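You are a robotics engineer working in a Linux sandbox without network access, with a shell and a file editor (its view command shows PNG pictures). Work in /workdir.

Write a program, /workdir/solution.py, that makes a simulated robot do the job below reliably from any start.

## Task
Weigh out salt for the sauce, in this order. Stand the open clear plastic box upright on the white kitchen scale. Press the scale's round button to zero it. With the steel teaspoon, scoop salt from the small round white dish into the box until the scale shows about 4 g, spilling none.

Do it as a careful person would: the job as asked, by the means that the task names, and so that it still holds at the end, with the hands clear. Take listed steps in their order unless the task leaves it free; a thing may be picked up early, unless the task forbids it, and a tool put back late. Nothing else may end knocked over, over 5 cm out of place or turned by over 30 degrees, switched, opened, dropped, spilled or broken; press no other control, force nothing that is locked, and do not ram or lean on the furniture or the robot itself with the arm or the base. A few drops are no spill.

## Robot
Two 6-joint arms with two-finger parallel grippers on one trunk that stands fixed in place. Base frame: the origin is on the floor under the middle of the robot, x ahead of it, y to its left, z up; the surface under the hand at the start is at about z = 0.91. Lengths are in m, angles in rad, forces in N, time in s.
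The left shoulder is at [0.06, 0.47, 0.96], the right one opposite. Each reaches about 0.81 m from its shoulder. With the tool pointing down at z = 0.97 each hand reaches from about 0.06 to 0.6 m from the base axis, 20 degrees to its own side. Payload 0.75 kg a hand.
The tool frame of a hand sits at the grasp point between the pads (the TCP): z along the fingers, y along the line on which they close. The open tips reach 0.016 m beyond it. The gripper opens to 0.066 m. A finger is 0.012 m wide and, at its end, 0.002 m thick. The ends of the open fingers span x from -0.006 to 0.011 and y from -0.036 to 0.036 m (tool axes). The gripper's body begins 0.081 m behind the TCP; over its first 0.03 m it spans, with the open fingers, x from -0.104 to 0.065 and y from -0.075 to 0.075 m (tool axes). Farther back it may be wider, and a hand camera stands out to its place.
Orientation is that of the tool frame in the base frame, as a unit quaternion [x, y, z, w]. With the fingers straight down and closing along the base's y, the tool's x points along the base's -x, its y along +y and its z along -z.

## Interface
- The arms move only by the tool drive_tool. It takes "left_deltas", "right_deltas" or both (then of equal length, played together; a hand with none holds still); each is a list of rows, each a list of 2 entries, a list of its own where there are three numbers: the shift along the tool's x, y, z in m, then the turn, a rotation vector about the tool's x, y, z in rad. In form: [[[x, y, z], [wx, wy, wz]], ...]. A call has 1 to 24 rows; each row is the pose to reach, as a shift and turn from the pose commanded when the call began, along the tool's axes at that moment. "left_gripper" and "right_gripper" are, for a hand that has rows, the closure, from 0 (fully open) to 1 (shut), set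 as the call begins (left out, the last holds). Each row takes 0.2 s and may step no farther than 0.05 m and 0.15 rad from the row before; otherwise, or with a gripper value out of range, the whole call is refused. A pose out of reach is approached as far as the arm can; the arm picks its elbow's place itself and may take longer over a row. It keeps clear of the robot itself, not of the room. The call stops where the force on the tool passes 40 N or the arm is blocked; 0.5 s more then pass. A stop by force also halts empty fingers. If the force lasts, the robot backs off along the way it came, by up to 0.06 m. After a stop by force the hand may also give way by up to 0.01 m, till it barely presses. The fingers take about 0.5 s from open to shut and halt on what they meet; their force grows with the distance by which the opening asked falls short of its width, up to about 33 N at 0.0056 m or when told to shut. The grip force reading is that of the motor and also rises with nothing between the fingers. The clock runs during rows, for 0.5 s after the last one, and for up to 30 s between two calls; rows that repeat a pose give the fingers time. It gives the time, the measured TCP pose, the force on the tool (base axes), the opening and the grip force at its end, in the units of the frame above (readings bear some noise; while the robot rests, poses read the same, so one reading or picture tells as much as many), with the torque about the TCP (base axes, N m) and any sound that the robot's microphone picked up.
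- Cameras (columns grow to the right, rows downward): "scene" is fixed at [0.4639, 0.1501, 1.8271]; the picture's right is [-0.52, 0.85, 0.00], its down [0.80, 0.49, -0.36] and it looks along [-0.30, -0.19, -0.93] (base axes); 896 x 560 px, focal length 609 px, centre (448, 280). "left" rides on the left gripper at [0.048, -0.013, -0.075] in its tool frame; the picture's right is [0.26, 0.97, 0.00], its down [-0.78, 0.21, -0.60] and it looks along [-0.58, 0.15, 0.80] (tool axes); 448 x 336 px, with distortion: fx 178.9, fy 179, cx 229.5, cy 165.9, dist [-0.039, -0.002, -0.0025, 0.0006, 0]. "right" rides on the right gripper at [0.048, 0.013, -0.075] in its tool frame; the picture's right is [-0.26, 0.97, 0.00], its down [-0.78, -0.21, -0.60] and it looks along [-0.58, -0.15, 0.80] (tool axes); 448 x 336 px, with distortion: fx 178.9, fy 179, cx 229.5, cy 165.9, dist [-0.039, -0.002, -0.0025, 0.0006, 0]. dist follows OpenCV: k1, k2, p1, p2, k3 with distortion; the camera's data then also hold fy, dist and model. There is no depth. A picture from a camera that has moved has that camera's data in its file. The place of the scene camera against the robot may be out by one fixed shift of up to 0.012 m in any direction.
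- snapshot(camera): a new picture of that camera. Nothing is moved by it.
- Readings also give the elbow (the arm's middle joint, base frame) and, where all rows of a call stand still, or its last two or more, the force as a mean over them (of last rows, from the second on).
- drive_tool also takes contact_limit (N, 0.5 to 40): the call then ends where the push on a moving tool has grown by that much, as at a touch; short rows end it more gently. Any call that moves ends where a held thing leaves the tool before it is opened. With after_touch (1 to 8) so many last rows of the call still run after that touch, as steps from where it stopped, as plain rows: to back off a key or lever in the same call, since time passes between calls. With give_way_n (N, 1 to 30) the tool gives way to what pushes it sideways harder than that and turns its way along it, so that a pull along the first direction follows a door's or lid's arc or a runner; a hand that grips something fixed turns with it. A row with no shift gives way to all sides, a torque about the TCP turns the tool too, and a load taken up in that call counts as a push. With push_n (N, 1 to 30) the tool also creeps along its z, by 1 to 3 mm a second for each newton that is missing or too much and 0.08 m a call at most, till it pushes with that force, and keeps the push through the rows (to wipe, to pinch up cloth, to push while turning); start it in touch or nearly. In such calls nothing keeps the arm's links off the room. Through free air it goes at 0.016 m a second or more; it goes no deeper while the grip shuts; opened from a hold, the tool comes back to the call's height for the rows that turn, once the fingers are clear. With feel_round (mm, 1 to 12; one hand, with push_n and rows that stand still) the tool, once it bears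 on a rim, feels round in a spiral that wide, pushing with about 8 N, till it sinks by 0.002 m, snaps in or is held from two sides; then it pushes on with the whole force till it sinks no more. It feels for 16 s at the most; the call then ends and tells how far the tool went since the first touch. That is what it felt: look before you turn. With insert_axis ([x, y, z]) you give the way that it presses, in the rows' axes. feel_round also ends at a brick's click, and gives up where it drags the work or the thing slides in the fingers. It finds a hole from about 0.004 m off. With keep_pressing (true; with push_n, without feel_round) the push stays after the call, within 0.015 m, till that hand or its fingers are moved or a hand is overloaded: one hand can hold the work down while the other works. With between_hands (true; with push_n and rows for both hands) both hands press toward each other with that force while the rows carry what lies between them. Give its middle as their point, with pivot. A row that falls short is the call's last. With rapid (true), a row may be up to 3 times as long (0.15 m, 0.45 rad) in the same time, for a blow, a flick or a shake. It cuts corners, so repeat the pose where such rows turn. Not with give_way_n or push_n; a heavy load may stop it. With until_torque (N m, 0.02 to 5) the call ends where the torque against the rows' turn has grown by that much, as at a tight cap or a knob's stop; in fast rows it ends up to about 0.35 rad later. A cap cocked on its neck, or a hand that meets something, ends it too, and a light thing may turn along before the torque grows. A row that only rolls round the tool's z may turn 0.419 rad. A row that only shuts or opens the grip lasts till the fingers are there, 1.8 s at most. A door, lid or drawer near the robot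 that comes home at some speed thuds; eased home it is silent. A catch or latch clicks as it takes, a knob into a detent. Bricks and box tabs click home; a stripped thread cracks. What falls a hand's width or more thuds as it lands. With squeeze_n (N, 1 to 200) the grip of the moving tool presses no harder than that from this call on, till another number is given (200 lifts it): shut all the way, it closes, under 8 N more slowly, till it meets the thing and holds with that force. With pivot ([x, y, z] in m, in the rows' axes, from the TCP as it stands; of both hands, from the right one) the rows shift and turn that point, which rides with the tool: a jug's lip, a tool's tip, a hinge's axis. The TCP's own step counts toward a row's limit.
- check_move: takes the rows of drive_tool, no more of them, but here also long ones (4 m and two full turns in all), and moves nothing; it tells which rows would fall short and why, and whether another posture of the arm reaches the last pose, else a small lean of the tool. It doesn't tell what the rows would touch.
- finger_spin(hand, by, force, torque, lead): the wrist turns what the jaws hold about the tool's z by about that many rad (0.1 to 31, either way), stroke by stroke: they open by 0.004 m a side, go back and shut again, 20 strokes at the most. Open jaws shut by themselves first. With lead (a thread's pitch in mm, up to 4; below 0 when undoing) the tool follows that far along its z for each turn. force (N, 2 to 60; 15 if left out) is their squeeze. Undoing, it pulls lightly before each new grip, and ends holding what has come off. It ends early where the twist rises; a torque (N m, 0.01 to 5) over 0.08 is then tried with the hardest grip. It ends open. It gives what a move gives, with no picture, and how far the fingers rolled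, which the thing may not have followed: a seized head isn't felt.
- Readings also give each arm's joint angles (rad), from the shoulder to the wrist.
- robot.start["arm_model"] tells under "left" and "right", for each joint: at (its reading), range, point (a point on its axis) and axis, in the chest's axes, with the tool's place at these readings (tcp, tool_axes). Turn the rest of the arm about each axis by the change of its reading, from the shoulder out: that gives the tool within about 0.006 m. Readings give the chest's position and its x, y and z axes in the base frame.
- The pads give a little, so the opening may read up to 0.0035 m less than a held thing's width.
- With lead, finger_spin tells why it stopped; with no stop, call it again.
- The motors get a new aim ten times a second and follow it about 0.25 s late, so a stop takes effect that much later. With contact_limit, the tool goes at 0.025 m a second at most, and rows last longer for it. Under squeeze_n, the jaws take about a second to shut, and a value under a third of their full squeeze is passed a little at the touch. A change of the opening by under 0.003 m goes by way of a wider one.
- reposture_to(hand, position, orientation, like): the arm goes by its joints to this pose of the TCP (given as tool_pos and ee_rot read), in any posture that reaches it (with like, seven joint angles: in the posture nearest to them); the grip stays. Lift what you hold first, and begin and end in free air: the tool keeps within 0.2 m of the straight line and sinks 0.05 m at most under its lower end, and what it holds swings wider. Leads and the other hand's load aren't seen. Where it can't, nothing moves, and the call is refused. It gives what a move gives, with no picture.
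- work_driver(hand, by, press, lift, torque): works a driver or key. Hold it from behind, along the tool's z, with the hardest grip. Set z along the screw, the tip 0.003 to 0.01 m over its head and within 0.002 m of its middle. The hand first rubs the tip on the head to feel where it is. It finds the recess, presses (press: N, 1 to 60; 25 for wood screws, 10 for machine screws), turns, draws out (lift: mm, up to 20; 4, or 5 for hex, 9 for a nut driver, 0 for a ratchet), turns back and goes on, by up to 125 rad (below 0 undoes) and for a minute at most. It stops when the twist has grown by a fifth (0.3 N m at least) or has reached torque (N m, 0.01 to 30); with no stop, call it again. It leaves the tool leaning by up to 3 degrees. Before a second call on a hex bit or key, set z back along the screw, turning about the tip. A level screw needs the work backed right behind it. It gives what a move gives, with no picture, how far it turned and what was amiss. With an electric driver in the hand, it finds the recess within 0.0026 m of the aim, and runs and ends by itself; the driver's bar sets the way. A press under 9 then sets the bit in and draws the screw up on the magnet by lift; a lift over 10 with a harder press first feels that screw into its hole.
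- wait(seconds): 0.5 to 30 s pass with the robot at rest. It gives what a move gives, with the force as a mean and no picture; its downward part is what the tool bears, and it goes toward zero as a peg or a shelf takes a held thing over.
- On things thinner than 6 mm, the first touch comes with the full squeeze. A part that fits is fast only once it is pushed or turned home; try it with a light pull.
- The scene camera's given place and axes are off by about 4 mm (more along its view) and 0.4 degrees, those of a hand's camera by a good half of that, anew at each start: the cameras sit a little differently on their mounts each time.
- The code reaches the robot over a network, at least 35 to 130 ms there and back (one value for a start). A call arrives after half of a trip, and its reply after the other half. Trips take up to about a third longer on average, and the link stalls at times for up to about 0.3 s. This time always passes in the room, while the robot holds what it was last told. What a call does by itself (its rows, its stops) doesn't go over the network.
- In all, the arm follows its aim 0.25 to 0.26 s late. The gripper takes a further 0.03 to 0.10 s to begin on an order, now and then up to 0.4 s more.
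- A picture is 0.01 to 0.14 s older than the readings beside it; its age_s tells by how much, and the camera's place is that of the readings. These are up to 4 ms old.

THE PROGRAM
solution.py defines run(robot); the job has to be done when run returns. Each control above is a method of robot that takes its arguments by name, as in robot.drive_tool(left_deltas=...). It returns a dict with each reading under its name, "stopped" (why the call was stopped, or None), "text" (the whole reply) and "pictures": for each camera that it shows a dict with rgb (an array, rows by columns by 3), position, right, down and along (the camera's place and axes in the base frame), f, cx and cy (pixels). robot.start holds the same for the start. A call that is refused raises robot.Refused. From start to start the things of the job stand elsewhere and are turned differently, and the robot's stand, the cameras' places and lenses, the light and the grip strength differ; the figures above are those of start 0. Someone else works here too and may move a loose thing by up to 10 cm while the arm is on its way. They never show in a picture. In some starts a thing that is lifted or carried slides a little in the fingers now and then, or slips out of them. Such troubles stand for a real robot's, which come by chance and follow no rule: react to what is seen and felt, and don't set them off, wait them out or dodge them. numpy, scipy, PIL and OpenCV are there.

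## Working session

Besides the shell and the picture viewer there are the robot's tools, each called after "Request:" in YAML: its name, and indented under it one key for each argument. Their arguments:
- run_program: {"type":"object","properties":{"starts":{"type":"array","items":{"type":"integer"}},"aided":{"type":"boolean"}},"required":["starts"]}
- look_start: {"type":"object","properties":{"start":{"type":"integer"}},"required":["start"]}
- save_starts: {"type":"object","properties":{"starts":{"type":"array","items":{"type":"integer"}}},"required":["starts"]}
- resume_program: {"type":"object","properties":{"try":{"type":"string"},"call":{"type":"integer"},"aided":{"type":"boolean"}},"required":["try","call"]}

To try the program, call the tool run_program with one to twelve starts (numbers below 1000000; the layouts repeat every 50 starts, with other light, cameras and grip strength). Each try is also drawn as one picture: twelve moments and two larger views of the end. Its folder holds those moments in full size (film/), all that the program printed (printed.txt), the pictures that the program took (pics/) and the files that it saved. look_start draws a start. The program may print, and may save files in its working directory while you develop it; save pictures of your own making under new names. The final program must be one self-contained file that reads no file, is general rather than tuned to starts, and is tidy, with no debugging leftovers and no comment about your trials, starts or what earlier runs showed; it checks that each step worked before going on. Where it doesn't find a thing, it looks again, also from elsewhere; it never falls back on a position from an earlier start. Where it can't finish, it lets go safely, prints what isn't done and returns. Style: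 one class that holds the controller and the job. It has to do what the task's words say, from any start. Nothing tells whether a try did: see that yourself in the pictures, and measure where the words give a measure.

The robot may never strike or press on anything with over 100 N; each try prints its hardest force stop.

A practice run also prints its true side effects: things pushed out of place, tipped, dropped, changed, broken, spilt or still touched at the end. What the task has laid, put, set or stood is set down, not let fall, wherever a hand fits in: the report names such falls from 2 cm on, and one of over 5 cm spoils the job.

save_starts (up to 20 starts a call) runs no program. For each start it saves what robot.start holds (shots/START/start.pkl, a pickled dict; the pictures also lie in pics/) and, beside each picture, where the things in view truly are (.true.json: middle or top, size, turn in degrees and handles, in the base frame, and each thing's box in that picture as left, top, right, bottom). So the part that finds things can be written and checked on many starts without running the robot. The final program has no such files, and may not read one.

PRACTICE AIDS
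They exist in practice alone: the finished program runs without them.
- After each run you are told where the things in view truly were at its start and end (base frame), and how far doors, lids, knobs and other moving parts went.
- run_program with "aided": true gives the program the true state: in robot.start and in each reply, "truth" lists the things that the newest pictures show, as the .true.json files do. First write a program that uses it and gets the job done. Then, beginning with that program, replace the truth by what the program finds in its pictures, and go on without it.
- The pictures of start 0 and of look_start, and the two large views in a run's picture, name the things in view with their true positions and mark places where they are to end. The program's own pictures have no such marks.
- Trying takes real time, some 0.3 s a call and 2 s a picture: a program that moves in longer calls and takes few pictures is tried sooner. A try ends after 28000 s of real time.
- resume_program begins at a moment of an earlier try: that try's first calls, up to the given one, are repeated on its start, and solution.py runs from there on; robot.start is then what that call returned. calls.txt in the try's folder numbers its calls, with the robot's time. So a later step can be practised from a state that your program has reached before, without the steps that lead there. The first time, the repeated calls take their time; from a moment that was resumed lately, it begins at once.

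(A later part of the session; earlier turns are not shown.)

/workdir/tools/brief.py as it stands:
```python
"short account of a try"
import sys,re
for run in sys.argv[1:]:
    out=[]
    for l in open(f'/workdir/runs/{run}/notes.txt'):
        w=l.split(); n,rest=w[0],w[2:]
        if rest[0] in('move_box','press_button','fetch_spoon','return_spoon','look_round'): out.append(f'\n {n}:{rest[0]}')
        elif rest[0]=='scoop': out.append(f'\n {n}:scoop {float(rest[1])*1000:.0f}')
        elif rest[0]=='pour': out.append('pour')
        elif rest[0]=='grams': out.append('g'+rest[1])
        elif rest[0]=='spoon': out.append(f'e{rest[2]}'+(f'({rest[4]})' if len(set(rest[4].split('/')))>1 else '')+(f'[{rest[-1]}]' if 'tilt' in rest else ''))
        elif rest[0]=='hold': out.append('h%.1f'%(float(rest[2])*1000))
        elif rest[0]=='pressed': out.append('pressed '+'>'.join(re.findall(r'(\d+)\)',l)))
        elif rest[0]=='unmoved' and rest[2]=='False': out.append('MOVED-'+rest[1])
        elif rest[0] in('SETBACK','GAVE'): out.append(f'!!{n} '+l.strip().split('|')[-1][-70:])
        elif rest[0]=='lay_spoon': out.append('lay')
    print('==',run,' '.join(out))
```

```bash
cd /workdir; python3 tools/brief.py $(ls runs | grep ^028) 2>&1 | head -200
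```

```text
== 028_start137 
 33:move_box h2.4 h2.6 h2.6 g80 
 72:press_button g0 g0 g0 
 95:fetch_spoon pressed 0>0 h6.3 h6.3 g0 g0 
 123:scoop 15 !!124 e held thing left the tool; the commanded pose is now the measured one g0 g0 
 134:fetch_spoon pressed 18>5 h6.7 h6.7 g0 g0 
 164:scoop 15 e0.8(6.6/6.7)[19/15] e0.8(6.6/6.7)[32/28] e-3.1(6.6/6.7)[2/3] e-3.7(6.6/6.7)[3/0] pour g0 e-4.3(6.1/6.7)[6/7] g0 g0 g0 g0 g0 g2 g2 g3 g3 g3 g3 g3 
 211:scoop 12 e-7.3(6.0/6.7)[14/13] e-6.4(6.0/6.7)[28/28] e-10.9(6.1/6.7)[6/6] e-10.6(6.1/6.7)[2/0] pour g3 e-10.9(6.1/6.7)[2/0] g6 !!233 s are from after the stop); the commanded pose is now the measured one g3 g3 
 242:scoop 12 e-15.1(5.7/6.7)[22/16] e-13.6(5.7/6.7)[33/29] !!249  RuntimeError: the spoon doesn't reach into the dish g3 g3 
 259:fetch_spoon lay h5.7 pressed 0>0 h6.4 h6.4 g3 g3 
 300:scoop 12 e0.8[15/14] e0.8[28/28] e-1.6[1/2] e-0.4[1/1] pour g3 e-2.8[1/2] g3 g3 g4 g4 g4 
 337:return_spoon lay h6.3 g4 g4
== 028_start187 
 34:move_box MOVED-box !!49  RuntimeError: the box was moved 
 49:move_box h7.5 h5.6 h5.5 g80 
 96:press_button g0 g0 g0 
 119:fetch_spoon pressed 0>0 h6.3 h6.3 g0 g0 
 149:scoop 15 e0.8[16/15] e1.1[29/29] e-5.5(6.2/6.3)[3/5] e-6.1(6.2/6.3)[3/1] pour g0 e-5.8(6.2/6.3)[3/1] g0 g0 g0 g0 g2 g2 g2 g2 g2 g3 g3 g3 
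 197:scoop 12 e-6.1(6.2/6.3)[17/14] e-4.0(6.2/6.3)[31/30] e-6.4(6.2/6.3)[1/2] e-6.7(6.2/6.3)[3/0] pour g3 e-6.4(6.2/6.3)[3/0] g3 g3 g4 g3 g3 
 232:scoop 13 e-7.6(6.2/6.3)[18/14] e-6.7(6.2/6.3)[32/29] e-8.8(6.2/6.3)[3/2] e-8.5(6.2/6.3)[4/0] pour g3 e-7.6(6.2/6.3)[5/1] g3 g3 g4 g4 g4 
 268:return_spoon lay h6.5 g4 g4
== 028_start237 
 34:move_box MOVED-box !!51  RuntimeError: the box was moved 
 52:move_box h2.8 h2.7 h2.6 g80 
 100:press_button g0 g0 g0 
 120:fetch_spoon pressed 0>5 h6.5 h6.5 g0 g0 
 145:scoop 15 e0.8[16/16] e1.7[29/29] e-6.4(6.3/6.5)[2/5] e-5.8(6.3/6.5)[4/1] pour g0 e-5.2(6.3/6.5)[3/1] g0 g0 g0 g0 g0 g0 g0 g0 g3 g3 g3 g3 
 193:scoop 12 e-4.9(6.3/6.5)[17/15] e-4.0(6.3/6.5)[30/29] e-5.8(6.3/6.5)[2/2] e-5.5(6.3/6.5)[3/1] pour g3 e-4.0(6.3/6.5)[3/1] g3 g3 g3 g3 g3 g4 g4 g4 
 237:return_spoon lay h5.7 g4 g4
== 028_start37 
 34:move_box h2.8 h2.4 h2.4 g80 
 73:press_button g0 g0 g0 
 97:fetch_spoon pressed 0>5 h6.4 h6.4 g0 g0 
 124:scoop 15 e4.8[20/19] e7.8[29/31] e-7.8[7/14] e-7.2[8/1] pour g0 e-6.3[7/1] g0 g0 g0 g0 g0 g0 g0 g0 g3 g3 g3 g3 
 172:scoop 12 e-1.8(6.3/6.4)[23/19] e-5.4(6.3/6.4)[32/25] e-12.9(6.3/6.4)[2/7] e-13.2(6.3/6.4)[9/1] pour g3 e-12.0(6.3/6.4)[13/1] g3 g3 g3 g3 g3 g3 g3 g3 g3 g3 g3 g3 
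 219:scoop 13 e-16.2(5.7/6.4)[28/20] e-14.4(5.7/6.4)[36/29] e-18.0(5.7/6.4)[4/3] e-20.7(5.7/6.4)[7/3] pour g3 e-21.9(5.7/6.4)[10/1] g3 g4 !!244 s are from after the stop); the commanded pose is now the measured one !!245 s are from after the stop); the commanded pose is now the measured one g4 g4 
 255:return_spoon lay h5.3 g4 g4
== 028_start403 
 33:move_box h2.9 h2.7 h2.7 g80 
 72:press_button g0 g0 g0 
 95:fetch_spoon pressed 0>5 h6.2 h6.2 lay h6.1 
 129:fetch_spoon pressed 5>0 h6.7 h6.7 g0 g0 
 156:scoop 15 e0.8[15/15] e1.4[29/29] e-3.4[4/5] e-3.4[2/0] pour g0 e-2.8[2/1] g0 g0 g0 g0 g0 g2 g2 g2 g3 g3 g3 g3 
 201:scoop 12 e-4.0[15/14] e-3.1[29/28] e-3.1[2/1] e-4.0[2/1] pour g3 e-3.7[3/0] g3 g3 g3 g3 g3 g3 g3 g3 g3 g3 g3 g3 
 248:scoop 13 e-4.0[16/14] e-2.5[29/29] e-4.3[2/2] e-3.7[2/0] pour g3 e-3.4[2/0] g3 g3 g3 g3 g3 g3 g3 g3 g4 g4 g4 
 299:return_spoon lay h6.7 pressed 0>0 h6.1 h6.1 lay h6.1 
 340:return_spoon g4 g4
== 028_start417 
 33:move_box h2.6 h2.7 h2.7 g80 
 72:press_button g0 g0 g0 
 94:fetch_spoon pressed 0>0 h6.6 h6.6 MOVED-box 
 117:move_box g0 g0 
 133:scoop 15 e0.8[16/15] e2.3[29/30] e-0.4[4/3] e-0.4[3/1] pour g0 e-0.7[3/0] g0 g0 g0 g0 g0 g0 g0 g0 g0 g0 g0 g0 
 180:scoop 16 e-1.6[16/14] e1.1[30/30] e-0.7[3/2] e2.6[3/3] pour g0 e-0.1[3/2] g2 g0 g0 g2 g2 g2 g2 g2 g3 g3 g3 g3 
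 227:scoop 12 e-0.4[16/15] e0.8[29/29] e-1.0[3/2] e2.3[3/2] pour g3 e0.5[3/1] g3 g3 g3 g3 g3 g3 g3 g3 g3 g3 g3 g3 
 271:scoop 13 e-1.0[16/14] e0.8[30/29] e-0.7[2/2] e-0.7[3/0] pour g3 e-1.9[3/1] g4 g4 g4 
 302:return_spoon lay h6.6 g4 g4
== 028_start418 
 33:move_box h2.4 h2.4 h2.4 g80 
 72:press_button g0 g0 g0 
 97:fetch_spoon pressed 0>0 h6.4 h6.4 lay MOVED-box 
 121:move_box g0 !!134  RuntimeError: the box was moved 
 134:fetch_spoon lay h6.5 pressed 0>0 h6.4 h6.4 g0 g0 
 174:scoop 15 e0.8[15/15] e6.2[28/32] e-6.1[10/11] e-4.0(6.3/6.4)[4/2] pour g0 e-3.4(6.3/6.4)[3/1] g0 g0 g0 g0 g0 g0 g0 g0 g2 g2 g2 g2 
 221:scoop 13 e-4.0(6.3/6.4)[16/14] e-1.6(6.3/6.4)[30/30] e-5.5(6.3/6.4)[2/4] e-5.2(6.3/6.4)[2/0] pour g2 e-4.0(6.3/6.4)[3/1] g2 g2 g2 g2 g2 g2 g2 g2 g3 g3 g3 g3 
 268:scoop 12 e-4.9(6.3/6.4)[16/14] e-4.0(6.3/6.4)[30/29] e-5.2(6.3/6.4)[2/1] e-4.6(6.3/6.4)[3/1] pour g3 e-2.8(6.2/6.4)[5/4] g3 g3 g3 g3 g3 g4 g4 g4 
 312:return_spoon lay h5.9 pressed 0>5 h6.5 h0.1 !!342  RuntimeError: the spoon isn't between the fingers 
 344:return_spoon pressed 18>5 h6.8 h6.7 lay h6.6 
 374:return_spoon g4 g4
== 028_start431 
 33:move_box MOVED-box !!50  RuntimeError: the box was moved 
 50:move_box h2.8 h2.7 h2.7 g80 
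 97:press_button g0 g0 g0 
 122:fetch_spoon pressed 0>0 h6.6 h6.6 g0 g0 
 149:scoop 15 e0.8[15/15] e0.8[29/28] e-3.1(6.5/6.6)[5/4] e-4.0(6.3/6.6)[2/3] pour g0 e-5.2(6.3/6.6)[2/1] g0 g0 g0 g0 g0 g0 g0 g0 g3 g3 g3 g3 
 196:scoop 12 e-9.1(6.1/6.6)[21/14] e-7.9(6.1/6.6)[36/29] e-16.0(6.1/6.6)[2/8] e-16.0(6.1/6.6)[7/0] pour g3 e-14.8(6.1/6.6)[7/1] g3 g3 g3 g3 g3 g4 g4 g4 
 239:return_spoon lay h5.3 g4 g4
== 028_start445 
 33:move_box h2.6 h2.3 h2.3 g80 
 71:press_button g0 g0 g0 
 96:fetch_spoon pressed 0>5 h6.7 h6.7 g0 g0 
 126:scoop 15 e0.8[16/15] e0.8[29/28] e0.8[5/0] e0.5[5/1] pour g0 e0.5[5/0] g0 g0 g0 g0 g0 g2 g2 g2 g3 g3 g3 g3 
 171:scoop 12 e1.1[15/14] e0.2[28/27] e1.1[5/1] e0.5[5/2] pour g3 e0.2[4/0] g3 g3 g3 g3 g3 g3 g3 g3 g3 g4 g4 g4 
 216:return_spoon lay h6.7 g4 g4
== 028_start87 
 33:move_box h2.8 h2.6 h2.5 g80 
 72:press_button g0 g0 g0 
 94:fetch_spoon pressed 0>5 h6.4 h6.4 g0 g0 
 122:scoop 15 e1.2[16/16] e1.8[28/29] e-3.3[5/5] e-3.0[5/0] pour g0 e-1.2(6.5/6.4)[6/2] g0 g0 g0 g0 g0 g2 g0 g0 g3 g3 g3 g3 
 170:scoop 12 e-7.5(6.0/6.4)[18/14] e-5.7(6.0/6.4)[32/30] e-2.7[4/3] e-1.8[6/1] pour g3 e11.7(5.6/6.4)[12/23] !!187  RuntimeError: the spoon has shifted in the fingers !!187  RuntimeError: a pose is out of the left arm's reach !!187  RuntimeError: a pose is out of the left arm's reach !!187  RuntimeError: a pose is out of the left arm's reach !!187  RuntimeError: a pose is out of the left arm's reach !!187  RuntimeError: a pose is out of the left arm's reach !!187  RuntimeError: a pose is out of the left arm's reach !!187  RuntimeError: a pose is out of the left arm's reach !!187  RuntimeError: a pose is out of the left arm's reach !!187  RuntimeError: a pose is out of the left arm's reach !!187  RuntimeError: a pose is out of the left arm's reach !!187  RuntimeError: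 a pose is out of the left arm's reach !!187  RuntimeError: a pose is out of the left arm's reach !!187  RuntimeError: a pose is out of the left arm's reach !!187  RuntimeError: a pose is out of the left arm's reach !!187  RuntimeError: a pose is out of the left arm's reach !!187  RuntimeError: a pose is out of the left arm's reach !!187  RuntimeError: a pose is out of the left arm's reach !!187  RuntimeError: a pose is out of the left arm's reach !!187  RuntimeError: a pose is out of the left arm's reach !!187  RuntimeError: a pose is out of the left arm's reach !!187  RuntimeError: a pose is out of the left arm's reach !!187  LookupError: a pose is out of the left arm's reach 
 187:return_spoon !!187  RuntimeError: a pose is out of the left arm's reach 
 187:return_spoon !!187  RuntimeError: a pose is out of the left arm's reach 
 187:return_spoon !!187  RuntimeError: a pose is out of the left arm's reach 
 187:return_spoon !!187  RuntimeError: a pose is out of the left arm's reach 
 187:return_spoon !!187  RuntimeError: a pose is out of the left arm's reach 
 187:return_spoon !!187  RuntimeError: a pose is out of the left arm's reach 
 187:return_spoon !!187  RuntimeError: a pose is out of the left arm's reach 
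 187:return_spoon !!187  RuntimeError: a pose is out of the left arm's reach !!187  LookupError: a pose is out of the left arm's reach g3 g3
```

```bash
cd /workdir; cat src/p0_head.py src/p1_geom.py src/p2_cam.py
```

```text
"""Weigh about 4 g of salt into the clear box on the kitchen scale.

The arms' readings are several degrees off, so every hand picture is matched
against the scene picture on the counter's speckled top, and the joint offsets
and camera mounts are fitted to these matches. All poses below are true poses
in the base frame, as 4 x 4 matrices.
"""
from contextlib import suppress
from itertools import product
from types import SimpleNamespace as Record

import cv2
import numpy as np
from numpy.linalg import inv, norm
from scipy.optimize import least_squares, minimize
from scipy.spatial.transform import Rotation

HANDS = ("left", "right")
OTHER = {"left": "right", "right": "left"}
JOINTS = [0, 1, 3, 4, 5, 6]            # the readings that belong to real joints
EX, EY, EZ = np.eye(3)
COUNTER = 0.91
WORK_MIDDLE = np.c_[np.eye(4)[:, :3], [0.47, 0.0, COUNTER, 1.0]]
WORK_REACH, MAP_STEP = np.array([0.27, 0.42]), 0.002

# How far each joint stays behind its aim when it rises (row 0) or falls (row 1).
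FRICTION_LAG = np.radians([[-0.2, -0.6, -0.3, -0.1, -0.15, -0.3],
                           [0.0, 1.2, 0.45, 0.3, 0.35, 0.05]])
# Expected size of the errors: joint offsets, camera mount, arm's foot; scene camera.
ARM_SPREAD = np.r_[[0.03, 0.03, 0.03, 0.05, 0.05, 0.05], [0.002] * 3, [0.003] * 3,
                   [0.001] * 3, [0.001] * 3]
SCENE_SPREAD = np.r_[[0.008] * 3, [0.006] * 3]
KEPT_FIRST, KEPT_LAST = 6, 10          # pictures whose matches stay in the fit

ROW_TIME = 0.2
FULL_OPENING, BOX_OPENING = 0.066, 0.030
EMPTY_GAP = 0.0007                     # shut fingers that read less hold nothing
EDGEWISE_GAP = 0.004                   # a spoon that reads less has twisted onto its side
SAFE_HEIGHT = COUNTER + 0.11           # above everything that belongs to the job
TRAVEL_ROOM = 0.035                    # kept between a travelling hand and the things
LOW_HEIGHT = COUNTER + 0.045           # of a carried spoon, where nothing is in its way
AMPLE_ROOM = 0.7                       # a plan with more room than this is no better
BENT_ELBOW = 0.7                       # with a straighter elbow, friction reads as a large force
BOX_LIFT = 0.068                       # of the carried box over the counter
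CARRY_HEIGHT = 0.120                   # of the spoon's tip over the counter
TARGET_GRAMS, LEAST_BOX_GRAMS = 4, 20
SCOOP_DEPTHS = (0.012, 0.013, 0.015)   # for one, two and more missing grams
# The left hand's poses for the survey (x, y, z, yaw, lean, roll); the right one mirrors them.
SURVEY_POSES = [(0.33, 0.24, 1.10, 0.0, -0.25, 0.0), (0.36, 0.10, 1.09, -0.9, 0.1, 0.2),
                (0.44, 0.14, 1.09, -2.0, 0.0, 0.3), (0.47, 0.26, 1.09, -0.3, 0.2, -0.2),
                (0.45, 0.24, 1.08, 1.2, -0.1, -0.3), (0.36, 0.22, 1.08, -2.9, -0.2, 0.0)]
# The right hand's poses for reading the display (yaw, lean, x, y, z), in the scale's frame.
DISPLAY_POSES = [(0.15, 0.4, -0.100, -0.085, 0.090), (0.0, 0.4, -0.120, -0.090, 0.120),
                 (1.3, 0.45, -0.090, -0.075, 0.122)]

# The things: rounded rectangles in their own frames, whose origin lies under their middle.
SHAPES = {
    "scale": Record(half_x=0.110, half_y=0.085, corner=0.015, height=0.018),
    "box": Record(half_x=0.080, half_y=0.0445, corner=0.021, height=0.061, wall=0.008),
    "dish": Record(half_x=0.0445, half_y=0.0445, corner=0.0445, height=0.046, wall=0.0055),
    "spoon": Record(half_x=0.070, half_y=0.014, corner=0.014, height=0.014),
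}
PAN = np.array([0.018, 0.0, 0.018])    # on the scale, whose x points away from the display
BUTTON = np.array([-0.086, -0.055, 0.021])
DISPLAY = np.array([-0.086, 0.0, 0.018])
# The spoon's x points to its bowl. The handle: x, half width, height.
HANDLE = np.array([[-0.070, 0.002, 0.002], [-0.066, 0.0044, 0.0018], [-0.055, 0.0047, 0.0018],
                   [-0.040, 0.0044, 0.0033], [-0.020, 0.0036, 0.0068], [0.0, 0.0027, 0.0105],
                   [0.015, 0.0022, 0.0127], [0.024, 0.0026, 0.0112]])
HANDLE_PINCH = -0.026                  # where it is best held
HANDLE_TAPER = 0.07                    # width gained per length, toward the end
HANDLE_LEVER = 0.064                   # how far the hand sees the end move per radian of dip
BOWL_MIDDLE = np.array([0.0475, 0.0, 0.0098])
BOWL_SIZE = np.array([0.0225, 0.0145, 0.0095])
SPOON_TIP = BOWL_MIDDLE + EX * BOWL_SIZE
SALT_LEVEL = 0.028
# A stroke through the salt: the tip's way past the dish's middle, its height over the salt,
# the share of the stroke's depth by which it sinks, and the spoon's pitch in degrees.
STROKE = np.array([[-0.002, 0.004, 0.0, 40], [0.007, 0.0, 0.7, 40], [0.016, 0.0, 1.0, 38],
                   [0.025, 0.0, 1.0, 32], [0.029, 0.0, 0.66, 25], [0.030, 0.003, 0.0, 14],
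                   [0.026, 0.029, 0.0, 0]])
# Emptying the spoon: the tip's place past the vessel's middle, the heights to which it may sink,
# and the ways it may roll (at the box, only away from the hand that reads the display).
TIPPING = {"box": (0.0, (0.04, 0.046, 0.054, 0.062, 0.07, 0.078), (-1,)),
           "dish": (0.012, (0.044, 0.05), (-1, 1))}
FLAT_MOVES = np.diag([0.001, 0.001, 0, 0, 0, 0.015])[[0, 1, 5]]
FINGER_END = np.array([0.005, 0.0, 0.015])      # the middle of the fingers' end, in the tool's frame

# The display's characters as strokes; a point is a column and a row, in base 36.
GLYPHS = {
    "0": "40 61 73 86 87 7a 6c 4d 2c 1a 07 06 13 21 40",
    "1": "13 50 5d/1d 8d",
    "2": "03 11 40 71 83 76 29 0d 8d",
    "3": "03 11 40 71 83 75 46 36/46 77 89 7c 4d 1c 0a",
    "4": "7d 70 60 09 0a 9a",
    "5": "80 10 16 35 55 76 89 7c 4d 1c 0a",
    "6": "82 71 40 11 05 09 1c 4d 7c 89 76 45 16 08",
    "7": "00 80 55 39 3d",
    "8": "46 15 03 11 40 71 83 75 46 17 09 1c 4d 7c 89 77 46",
    "9": "0b 1c 4d 7c 88 84 71 40 11 04 17 48 77 85",
    "-": "59 89",
    "g": "83 8e 7h 4i 1h/86 64 33 15 08 1b 3d 6c 8a",
}


# ---------------------------------------------------------------- geometry

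def rot(vector):
    return cv2.Rodrigues(np.asarray(vector, float))[0]


def rotvec(matrix):
    return Rotation.from_matrix(matrix).as_rotvec()


def pose(rotation=np.eye(3), position=(0, 0, 0)):
    result = np.eye(4)
    result[:3, :3], result[:3, 3] = rotation, position
    return result


def small_pose(six):
    return pose(rot(six[3:]), six[:3])


def moved(frame, shift):
    return pose(frame[:3, :3], frame[:3, 3] + shift)


def apply(frame, points):
    return np.asarray(points) @ frame[:3, :3].T + frame[:3, 3]


def unit(vector):
    return np.asarray(vector) / norm(vector, axis=-1, keepdims=True)


def wrap(angle):
    return (angle + np.pi) % (2 * np.pi) - np.pi


def nearest_rotation(matrix):
    u, _, v = np.linalg.svd(matrix)
    return u @ v


def angle_about(axis, first, second):
    """The turn about the axis that brings the first vector over the second."""
    across = first @ second - (axis @ first) * (axis @ second)
    return np.arctan2(axis @ np.cross(first, second), across)


def attitude(yaw, pitch=0.0, roll=0.0):
    """Axes whose x heads along yaw, dips by pitch and is rolled about itself."""
    return rot(EZ * yaw) @ rot(EY * pitch) @ rot(EX * roll)


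def tool_down(yaw, lean=0.0, roll=0.0):
    """Tool axes: fingers down and leaning toward yaw, the way the hand camera looks."""
    return rot(EZ * yaw) @ rot(EX * roll) @ rot(-EY * lean) @ np.diag([-1.0, 1.0, -1.0])


def heading(frame):
    return np.arctan2(frame[1, 0], frame[0, 0])


def gap_between(first, second):
    """Distance and angle between two poses."""
    return norm(first[:3, 3] - second[:3, 3]), norm(rotvec(first[:3, :3].T @ second[:3, :3]))


def blend(first, second, share):
    turn = rotvec(first[:3, :3].T @ second[:3, :3])
    return pose(first[:3, :3] @ rot(turn * share), first[:3, 3] + (second - first)[:3, 3] * share)


def forward(arm, joints):
    """The tool's pose by the maker's model."""
    frame = np.eye(4)
    for axis, point, angle in zip(arm.axis, arm.point, joints - arm.at):
        turn = rot(axis * angle)
        frame = frame @ pose(turn, point - turn @ point)
    return frame @ arm.home


def inverse(arm, frame):
    """The joints for a pose by the maker's model (elbow up), or None beyond reach."""
    shoulder, elbow, wrist = arm.point[[1, 2, 4]]
    upper, fore, axis = elbow - shoulder, wrist - elbow, arm.axis
    reach = apply(frame @ inv(arm.home), wrist) - shoulder
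    bend = (reach @ reach - upper @ upper - fore @ fore) / (2 * norm(upper) * norm(fore))
    if abs(bend) > 1:
        return None
    a = angle_about(axis[0], upper + fore, reach)
    c = np.arccos(bend) - angle_about(axis[2], upper, fore)
    b = angle_about(axis[1], upper + rot(axis[2] * c) @ fore, rot(-axis[0] * a) @ reach)
    rest = (rot(axis[0] * a) @ rot(axis[1] * b) @ rot(axis[2] * c)).T @ frame[:3, :3]
    fingers = arm.home[:3, 2]
    e = np.arccos(np.clip(unit(fore) @ rest[:, 2], -1, 1)) - angle_about(axis[4], fore, fingers)
    d = angle_about(axis[3], rot(axis[4] * e) @ fingers, rest[:, 2])
    f = angle_about(axis[5], arm.home[:3, 0], (rot(axis[3] * d) @ rot(axis[4] * e)).T @ rest[:, 0])
    return wrap(arm.at + [a, b, c, d, e, f])


def true_tool(arm, joints, errors=None):
    errors = arm.errors if errors is None else errors
    return small_pose(errors[12:]) @ forward(arm, joints + errors[:6])


def true_camera(arm, joints, errors=None):
    errors = arm.errors if errors is None else errors
    return true_tool(arm, joints, errors) @ small_pose(errors[6:12]) @ arm.mount


def joints_for(arm, frame, margin=0.05):
    """The readings at which the tool truly has this pose, or None if too near a limit."""
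    joints = inverse(arm, inv(small_pose(arm.errors[12:])) @ frame)
    if joints is None:
        return None
    joints = joints - arm.errors[:6]
    return joints if joint_room(arm, joints) >= margin else None


def joint_room(arm, joints):
    """The angle to the nearest joint limit, the stretched elbow or the straight wrist."""
    return min((joints - arm.range[:, 0]).min(), (arm.range[:, 1] - joints).min(),
               0.5 * (joints[2] - 0.3), joints[4] - 0.2)


# ----------------------------------------------------------------- cameras

def make_view(picture):
    axes = nearest_rotation(np.c_[picture["right"], picture["down"], picture["along"]])
    lens = np.array([[picture["f"], 0, picture["cx"] - 0.5],
                     [0, picture.get("fy", picture["f"]), picture["cy"] - 0.5], [0, 0, 1.0]])
    given = pose(axes, picture["position"])
    rgb = np.asarray(picture["rgb"], np.float32)
    return Record(rgb=rgb, given=given, frame=given, lens=lens, free=np.ones(rgb.shape[:2], np.float32),
                  dist=np.array(picture.get("dist", np.zeros(5)), float))


def project(view, points, frame=None):
    """Pixels of base-frame points; what is behind or far beside the lens falls outside."""
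    frame = view.frame if frame is None else frame
    local = (np.asarray(points) - frame[:3, 3]) @ frame[:3, :3]
    depth = np.maximum(local[..., 2], 1e-4)
    x, y = local[..., 0] / depth, local[..., 1] / depth
    outside = (x * x + y * y > 4.5) | (depth < 0.005)
    r2 = np.minimum(x * x + y * y, 4.5)
    k1, k2, p1, p2, k3 = view.dist
    radial = 1 + r2 * (k1 + r2 * (k2 + r2 * k3))
    bent = np.stack([x * radial + 2 * p1 * x * y + p2 * (r2 + 2 * x * x),
                     y * radial + 2 * p2 * x * y + p1 * (r2 + 2 * y * y)], -1)
    return np.where(outside[..., None], -1e3, bent * view.lens[[0, 1], [0, 1]] + view.lens[:2, 2])


def lens_rays(view, pixels):
    flat = cv2.undistortPointsIter(np.asarray(pixels, float).reshape(-1, 1, 2), view.lens, view.dist,
                                   None, None, (cv2.TERM_CRITERIA_COUNT, 20, 0)).reshape(-1, 2)
    return np.c_[flat, np.ones(len(flat))]


def on_plane(frame, rays, height):
    rays = rays @ frame[:3, :3].T
    return frame[:3, 3] + rays * ((height - frame[2, 3]) / rays[:, 2:])


def grid(frame, half_x, half_y, step):
    """Points that cover the frame's x-y plane, rows along its x."""
    x, y = (step * np.arange(-round(half / step), round(half / step) + 1) for half in (half_x, half_y))
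    return apply(frame, np.stack(np.broadcast_arrays(x[:, None], y[None, :], 0.0), -1))


def sample(view, points, image=None):
    """The picture's values at base-frame points, and whether each is in free sight."""
    pixels = project(view, points).astype(np.float32)
    flat = pixels.reshape(-1, pixels.shape[-2], 2)
    image = view.rgb if image is None else image
    values = cv2.remap(image, flat, None, cv2.INTER_LINEAR, borderMode=cv2.BORDER_REPLICATE)
    seen = cv2.remap(view.free, flat, None, cv2.INTER_LINEAR) > 0.99
    return values.reshape(pixels.shape[:-1] + image.shape[2:]), seen.reshape(pixels.shape[:-1])


def smooth(image, sigma, seen=None):
    if seen is None:
        return cv2.GaussianBlur(image, (0, 0), sigma)
    weight = seen.astype(np.float32)
    return smooth(image * weight, sigma) / (smooth(weight, sigma) + 1e-4)


def speckle(rgb, seen):
    """The fine texture, freed of light and shade, and its strength."""
    grey = np.log(rgb.mean(2) + 8)
    fine = smooth(grey, 1.0, seen) - smooth(grey, 4.0, seen)
    strength = np.sqrt(smooth(fine * fine, 7.0, seen))
    return (fine / (strength + 0.03) * seen).astype(np.float32), strength * seen


def match_counter(view, scene, search):
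    """Pixels of a hand picture and the counter's points that the scene picture has for them."""
    step, half = 0.00125, 12
    height = view.frame[2, 3] - COUNTER
    span = min(2.0 * height + 0.03, 0.36)
    border = span + search * step
    points = grid(pose(position=[*view.frame[:2, 3], COUNTER]), border, border, step)
    rgb, seen = sample(view, points)
    seen &= norm(points[..., :2] - view.frame[:2, 3], axis=-1) < span
    near, strength = speckle(rgb, seen)
    far, _ = speckle(*sample(scene, points))
    whole = cv2.erode(seen.astype(np.uint8), np.ones((2 * half + 1,) * 2)) > 0
    reach = half + search
    pairs = []
    for i in range(reach, len(points) - reach, half):
        for j in range(reach, len(points) - reach, half):
            if not whole[i, j] or strength[i, j] < 0.03:
                continue
            score = cv2.matchTemplate(far[i - reach:i + reach + 1, j - reach:j + reach + 1],
                                      near[i - half:i + half + 1, j - half:j + half + 1],
                                      cv2.TM_CCOEFF_NORMED)
            a, b = np.unravel_index(score.argmax(), score.shape)
            if score[a, b] > 0.5 and 0 < a < 2 * search and 0 < b < 2 * search:
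                shift = [a - search + summit(score[a - 1:a + 2, b]),
                         b - search + summit(score[a, b - 1:b + 2]), 0]
                pairs.append([points[i, j], points[i, j] + step * np.array(shift)])
    if len(pairs) < 15:
        return None
    pairs = np.array(pairs)
    _, agree = cv2.findHomography(pairs[:, 0, :2] / step, pairs[:, 1, :2] / step, cv2.RANSAC,
                                  2.0 if search > 10 else 0.9, maxIters=4000)
    pairs = pairs[agree.ravel() > 0]
    return (project(view, pairs[:, 0]), pairs[:, 1]) if len(pairs) >= 15 else None


def summit(three):
    """Where a parabola through three samples peaks, from the middle one."""
    return 0.5 * (three[0] - three[2]) / (three[0] - 2 * three[1] + three[2] - 1e-9)


def fit_camera(view, pixels, points, spread):
    """The camera's pose that fits the matches, held near its present one."""
    def misfit(six):
        errors = project(view, points, view.frame @ small_pose(six * spread)) - pixels
        return np.r_[errors.ravel() / 0.5, six]
    return view.frame @ small_pose(least_squares(misfit, np.zeros(6), loss="soft_l1").x * spread)
```

```bash
cd /workdir; cat src/p3_misc.py src/p4_find.py
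```

```text
# ------------------------------------------------------------------ shapes

def eased(distance, angle, speed, spin):
    """Shares of a move, one for each row, slow at both ends."""
    count = int(max(distance / speed, angle / spin) / ROW_TIME) + 1
    shares = np.arange(1, count + 1) / count
    return shares - 0.5 * np.sin(2 * np.pi * shares) / (2 * np.pi)


def joint_steps(start, end, longest=0.1):
    """Joint readings on the straight way to the end, one for each row."""
    count = int(np.abs((end - start) * [1.5, 1.5, 1.5, 1, 1, 1]).max() / longest) + 1
    return np.linspace(start, end, count + 1)[1:]


def best_of(plans, complaint):
    """The plan that is worth most, without the worth that leads it."""
    if not plans:
        raise RuntimeError(complaint)
    return max(plans, key=lambda plan: plan[0])[1:]


def outline_distance(points, shape):
    """Signed distance, seen from above, from a rounded rectangle (negative inside)."""
    beyond = np.abs(points[..., :2]) - (np.array([shape.half_x, shape.half_y]) - shape.corner)
    return norm(np.maximum(beyond, 0), axis=-1) + np.minimum(beyond.max(-1), 0) - shape.corner


def block(near, far, spacing=0.015):
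    """Points in a tapered block between two cuts, each (z, x from, x to, y from, y to)."""
    cuts = np.linspace(near, far, int(abs(near[0] - far[0]) / spacing) + 2)
    return np.array([[x, y, z] for z, x0, x1, y0, y1 in cuts
                     for x in np.linspace(x0, x1, int((x1 - x0) / spacing) + 2)
                     for y in np.linspace(y0, y1, int((y1 - y0) / spacing) + 2)])


FINGER = np.vstack([block((0.015, -0.001, 0.011, 0.0, 0.003), (-0.035, -0.025, 0.024, 0.004, 0.027)),
                    block((-0.035, -0.025, 0.024, 0.004, 0.027), (-0.072, -0.042, 0.028, 0.007, 0.032))])
HAND_BODY = np.vstack([block((z0, *sides), (z1, *sides), 0.025) for z0, z1, *sides in [
    (-0.075, -0.12, -0.04, 0.028, -0.08, 0.08), (-0.08, -0.105, 0.035, 0.066, -0.028, 0.028),
    (-0.09, -0.15, -0.12, -0.05, -0.025, 0.025), (-0.12, -0.23, -0.04, 0.03, -0.04, 0.04)]])


def finger_points(opening):
    one = FINGER + EY * opening / 2
    return np.vstack([one, one * [1, -1, 1]])


def spoon_outline(on_handle, on_bowl):
    """Points round the spoon's edge, in the frame of the spoon lying on the counter."""
    x = np.linspace(HANDLE[0, 0], HANDLE[-1, 0], on_handle)
    side = np.c_[x, np.interp(x, HANDLE[:, 0], HANDLE[:, 1]), np.interp(x, HANDLE[:, 0], HANDLE[:, 2])]
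    turn = np.linspace(2.75, -2.75, on_bowl)
    rim = BOWL_MIDDLE + np.c_[np.cos(turn), np.sin(turn), 0 * turn] * BOWL_SIZE
    return np.vstack([side, rim, side[::-1] * [1, -1, 1]])


def spoon_points():
    """The spoon's edge and the underside of its bowl."""
    edge = spoon_outline(12, 24)
    rim = edge[12:36] - BOWL_MIDDLE
    return np.vstack([edge] + [BOWL_MIDDLE + rim * share - EZ * BOWL_SIZE * (1 - share ** 2)
                               for share in (0.0, 0.4, 0.7)])


def box_points():
    shape = SHAPES["box"]
    return np.vstack([rounded_outline(shape.half_x - inset, shape.half_y - inset, 0.015, height, 0.02)
                      for inset, height in ((0.0, shape.height), (0.009, 0.0))])


def lifted_box(place):
    """The box's pose over a place, at the height at which it is carried."""
    return moved(place, EZ * (COUNTER + BOX_LIFT - place[2, 3]))


def fingers_at(axes, point, opening):
    """The tool's pose with the fingers' end over a point, reaching down to its height."""
    place = point - axes @ FINGER_END
    return pose(axes, [*place[:2], point[2] - (finger_points(opening) @ axes[2]).min()])


def spoon_grasp(lean, along=HANDLE_PINCH, facing=0.0, roll=0.0, opening=0.03):
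    """A pinch on the handle with the fingers on the counter: the tool's pose in the spoon's frame."""
    frame = fingers_at(tool_down(facing, lean, roll), [along, 0.0, 0.0], opening)
    return Record(name="spoon", frame=frame, opening=opening, points=spoon_points(), used=False)


def tipped(vessel, x, z, pitch, roll=0.0):
    """The spoon's pose with its tip at x and z of the vessel's frame; angles in degrees."""
    axes = attitude(0.0, np.radians(pitch), np.radians(roll))
    return vessel @ pose(axes, [x, 0.0, z] - axes @ SPOON_TIP)


def stroke_poses(dish, depth, steepest):
    """The spoon's poses for one scoop; a flatter spoon enters farther ahead, to clear the rim."""
    keys = [[x + 0.0006 * max(pitch - steepest, 0), SALT_LEVEL + above - share * depth, min(pitch, steepest)]
            for x, above, share, pitch in STROKE]
    between = [key for pair in zip(keys, keys[1:]) for key in np.linspace(*pair, 3, endpoint=False)]
    return [tipped(dish, *key) for key in between + keys[-1:]]


def tipping_poses(vessel, x, rim, low, pitch, side):
    """The spoon's poses from level to emptied, its tip sinking from well over the rim to the low height."""
    start = rim + 0.041
    lowering = [(0.0, 0.0, 0), (0.5, 0.4, 0), (0.75, 0.7, 15)]
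    rolling = [(1.0, 1.0, roll) for roll in (30, 36, 41, 45, 49, 53, 57, 62, 68, 78)]
    return [tipped(vessel, x, start + sunk * (low - start), dipped * pitch, side * roll)
            for sunk, dipped, roll in lowering + rolling]


def arm_spheres(arm, joints, opening):
    """Middles and radii of spheres that cover the arm."""
    frame, knots = np.eye(4), []
    for axis, point, angle in zip(arm.axis, arm.point, joints + arm.errors[:6] - arm.at):
        knots.append(apply(frame, point))
        turn = rot(axis * angle)
        frame = frame @ pose(turn, point - turn @ point)
    tool = frame @ arm.home
    links = [np.linspace(knots[1], knots[2], 12), np.linspace(knots[2], knots[4], 12)]
    parts = [(np.vstack(links), 0.055), (apply(tool, HAND_BODY), 0.018),
             (apply(tool, finger_points(opening)), 0.007)]
    return np.vstack([np.c_[middles, np.full(len(middles), radius)] for middles, radius in parts])


def hide_spheres(view, spheres):
    depths = (spheres[:, :3] - view.frame[:3, 3]) @ view.frame[:3, 2]
    for pixel, radius, depth in zip(project(view, spheres[:, :3]), spheres[:, 3], depths):
        if pixel[0] > -500:
            cv2.circle(view.free, pixel.astype(int), int(radius * view.lens[0, 0] / depth) + 1, 0, -1)


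def hide_own_fingers(view, tool, opening):
    for finger in np.split(finger_points(opening), 2):
        pixels = project(view, apply(tool, finger))
        hull = cv2.convexHull(pixels[pixels[:, 0] > -500].astype(np.int32))
        cv2.fillConvexPoly(view.free, hull, 0)
        cv2.polylines(view.free, [hull], True, 0, 7)
    view.free[int(0.9 * len(view.free)):] = 0


# ---------------------------------------------------------- finding things

def rounded_outline(half_x, half_y, corner, height, spacing=0.007):
    """Evenly spaced points round a rounded rectangle, counterclockwise."""
    turn = np.linspace(0, 2 * np.pi, 65)[:-1] + np.pi / 64
    ring = np.c_[np.cos(turn), np.sin(turn)]
    ring = ring * corner + np.sign(ring) * [half_x - corner, half_y - corner]
    return resampled(np.c_[ring, np.full(len(ring), height)], spacing)


def resampled(loop, spacing):
    loop = np.vstack([loop, loop[:1]])
    along = np.r_[0, np.cumsum(norm(np.diff(loop, axis=0), axis=1))]
    stops = np.linspace(0, along[-1], int(along[-1] / spacing), endpoint=False)
    return np.transpose([np.interp(stops, along, column) for column in loop.T])


def edge_model(loops, cue, contrast, height, turn, least):
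    """Edge points with normals toward the lighter side, which lies left of each loop."""
    tangents = np.vstack([np.roll(loop, -1, 0) - np.roll(loop, 1, 0) for loop in loops])
    return Record(points=np.vstack(loops), normals=unit(np.cross(EZ, tangents)), cue=cue,
                  contrast=contrast, height=height, turn=turn, least=least)


def make_models():
    """How each thing shows: its edges, in which mix of brightness and paleness, and how surely."""
    def rim(name, inset=0.0):
        shape = SHAPES[name]
        return rounded_outline(shape.half_x - inset, shape.half_y - inset, shape.corner - inset, shape.height)

    button = rounded_outline(0.009, 0.009, 0.009, 0.0, 0.003)[::-1] + BUTTON
    display = rounded_outline(0.012, 0.030, 0.001, 0.0)[::-1] + DISPLAY
    return {
        "scale": edge_model([rim("scale"), button, display], (1.0, 0.0), 0.25, 0.018, 2 * np.pi, 0.55),
        "box": edge_model([rim("box"), rim("box", 0.005)[::-2]], (0.6, 1.0), 0.08, 0.061, np.pi, 0.62),
        "seated box": edge_model([rim("box")], (0.6, 1.0), 0.08, 0.061, np.pi, 0.62),
        "dish": edge_model([rim("dish"), rim("dish", 0.005)[::-1]], (1.0, 0.0), 0.2, 0.046, 0.0, 0.55),
        "spoon": edge_model([spoon_outline(16, 36)[::-1]], (0.0, 1.0), 0.07, 0.007, 2 * np.pi, 0.62),
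    }


def paleness(view):
    """How much bluer than the brown counter each pixel is."""
    blue = smooth(np.log((view.rgb[..., 2] + 8) / (view.rgb[..., 0] + 8)), 0.6)
    return blue - np.percentile(smooth(blue, 3.0)[view.free > 0], 15)


def cue_view(model, view, scale):
    """The view as a mix of brightness and of being grey, with blue things left out.

    In front of the white scale, clear plastic shows only by a faint blue, which is boosted,
    and not at all where the scale glares.
    """
    pale = paleness(view)
    free = view.free * (cv2.dilate(smooth(pale, 1.5), np.ones((7, 7))) < 0.85)
    bright = smooth(np.log(view.rgb.mean(2) + 8), 0.6)
    image = model.cue[0] * bright + model.cue[1] * np.minimum(pale, 1.0 - pale)
    if scale is not None:
        rays = lens_rays(view, np.indices(pale.shape)[::-1, ::4, ::4].reshape(2, -1).T + 1.5)
        behind = apply(inv(scale), on_plane(view.frame, rays, COUNTER + PAN[2]))
        side = outline_distance(behind, SHAPES["scale"]).reshape(pale[::4, ::4].shape)
        side = cv2.resize(side, pale.shape[::-1])
        glare = cv2.dilate(smooth(view.rgb.max(2), 1.5), np.ones((5, 5))) > 243
        image, free = np.where(side < 0, 10 * pale, image), free * (np.abs(side) > 0.004) * ~glare
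    return Record(**{**vars(view), "image": image, "free": free})


def trust(view, points):
    """How much a view counts at each point: by its detail there, and not where hidden or glaring."""
    rays = points - view.frame[:3, 3]
    detail = view.lens[0, 0] ** 2 * np.abs(rays[..., 2]) / norm(rays, axis=-1) ** 3 * 1e-6
    rgb, seen = sample(view, points)
    return np.float32(np.minimum(detail, 1.5) * seen * np.clip((252 - rgb.max(-1)) / 30, 0.05, 1))


def rough_places(model, views, frame, reach, swing, count):
    """The likeliest poses of a thing near a pose, from the views' joint edges."""
    step, margin = 0.002, int(norm(model.points[:, :2], axis=1).max() / 0.002) + 2
    points = grid(moved(frame, EZ * model.height), *(np.broadcast_to(reach, 2) + margin * step), step)
    slopes, total = 0, 0.02
    for view in views:
        weight = cv2.erode(trust(view, points), np.ones((5, 5)))
        values = smooth(sample(view, points, view.image)[0], 0.7)
        slopes, total = slopes + np.array(np.gradient(values)) * weight, total + weight
    slopes = 2 * slopes / total / model.contrast
    edges = [np.float32(np.tanh(np.cos(way) * slopes[0] + np.sin(way) * slopes[1]))
             for way in np.arange(32) * np.pi / 16]
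    rows, columns = np.array(points.shape[:2]) - 2 * margin
    best, yaws = np.full((rows, columns), -np.inf), np.zeros((rows, columns))
    turns = int(min(swing, model.turn / 2) / 0.06)
    for yaw in np.arange(-turns, turns + 1) * 0.06:
        score = np.zeros((rows, columns), np.float32)
        shifts = np.round(model.points @ rot(EZ * yaw).T / step).astype(int) + margin
        facing = np.round((np.arctan2(model.normals[:, 1], model.normals[:, 0]) + yaw) * 16 / np.pi)
        for (i, j, _), way in zip(shifts, facing.astype(int) % 32):
            score += edges[way][i:i + rows, j:j + columns]
        yaws[score > best] = yaw
        best = np.maximum(best, score)
    places = []
    for _ in range(count):
        i, j = np.unravel_index(best.argmax(), best.shape)
        foot = points[i + margin, j + margin] - EZ * model.height
        places.append(pose(frame[:3, :3] @ rot(EZ * yaws[i, j]), foot))
        best[max(i - 5, 0):i + 6, max(j - 5, 0):j + 6] = -np.inf
    return places


def fit_edges(model, views, frame, freedoms=FLAT_MOVES):
    """The pose near this one that fits the views best, how well (0 to 1), and the share in sight."""
    probes = model.points + np.multiply.outer([0.0007, 0.0018, -0.0007, -0.0018], model.normals)
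    for size in (2.0, 0.6):
        weights = np.array([trust(view, apply(frame, probes)).min(0) for view in views])
        total = weights.sum(0)
        if np.mean(total > 0) < 0.1:
            return Record(frame=frame, score=0.0, seen=0.0)

        def misfit(shifts):
            points = apply(frame @ small_pose(shifts @ freedoms), probes)
            steps = sum(weight * ([0.5, 0.5, -0.5, -0.5] @ sample(view, points, view.image)[0])
                        for view, weight in zip(views, weights) if weight.any())
            return -np.tanh(steps[total > 0] / total[total > 0] / model.contrast).mean()

        simplex = size * np.vstack([np.zeros(len(freedoms)), np.eye(len(freedoms))])
        fit = minimize(misfit, simplex[0], method="Nelder-Mead",
                       options=dict(initial_simplex=simplex, xatol=0.1, fatol=0.002))
        frame = frame @ small_pose(fit.x @ freedoms)
    return Record(frame=frame, score=-fit.fun, seen=np.mean(total > 0))


def ranked_fits(model, views, frame, reach, swing, count, scale=None):
    """Fits near a pose, best first; the lead of each tells by how much it passes as the thing."""
    views = [cue_view(model, view, scale) for view in views]
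    places = rough_places(model, views, frame, reach, swing, count)
    fits = [fit_edges(model, views, place) for place in places]
    for fit in fits:
        fit.lead = fit.score * min(1.0, fit.seen / 0.6) - model.least
    return sorted(fits, key=lambda fit: -fit.lead)


def bare_counter(views):
    """For each cell of the work area, how far the counter's own colour reaches round it."""
    points = grid(WORK_MIDDLE, *WORK_REACH, MAP_STEP)
    votes = 0
    for view in views:
        brown = np.abs(smooth(sample(view, points, paleness(view))[0], 1.5)) < 0.12
        votes = votes + trust(view, points) * (brown - 0.3)
    bare = cv2.medianBlur(np.uint8(votes > 0), 13)
    return cv2.distanceTransform(bare, cv2.DIST_L2, 3) * MAP_STEP


def glyph_picture(strokes):
    """A character of the display, at two pixels to the millimetre."""
    picture = np.zeros((46 * 4, 26 * 4), np.uint8)
    for stroke in strokes.split("/"):
        points = np.array([[int(digit, 36) for digit in point] for point in stroke.split()])
        cv2.polylines(picture, [np.int32(8 * points + 20)], False, 255, 21)
    return smooth(cv2.resize(picture, (26, 46), interpolation=cv2.INTER_AREA).astype(np.float32), 1.3)


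def read_grams(view, scale):
    """The number on the scale's display, or None where it can't be made out."""
    rgb, seen = sample(view, grid(scale @ pose(rot(EZ * np.pi), DISPLAY), 0.018, 0.045, 0.0005))
    grey = smooth(rgb.mean(2), 0.7)
    ink = 1 - grey / (cv2.morphologyEx(grey, cv2.MORPH_CLOSE, np.ones((13, 13))) + 1)
    scores = {key: cv2.matchTemplate(ink, glyph_picture(strokes), cv2.TM_CCOEFF_NORMED)
              for key, strokes in GLYPHS.items()}
    units = scores.pop("g")[:, 80:]
    row, column = np.unravel_index(units.argmax(), units.shape)
    if units.max() < 0.75:
        return None
    text, rows = "", slice(max(row - 2, 0), row + 3)
    for left in np.arange(column + 80 - 36.5, 2, -23.6).astype(int):
        cell = np.s_[row + 2:row + 34, left + 3:left + 23]
        if not seen[cell].all():
            return None
        if text and np.percentile(ink[cell], 95) < 0.5 * np.percentile(ink, 98):
            break
        ranks = sorted((score[rows, left - 2:left + 4].max(), key) for key, score in scores.items())
        if 1 - ranks[-1][0] > min(0.25, 0.75 * (1 - ranks[-2][0])):
            return None
        text = ranks[-1][1] + text
    return int(text) if text.removeprefix("-").isdigit() else None
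```

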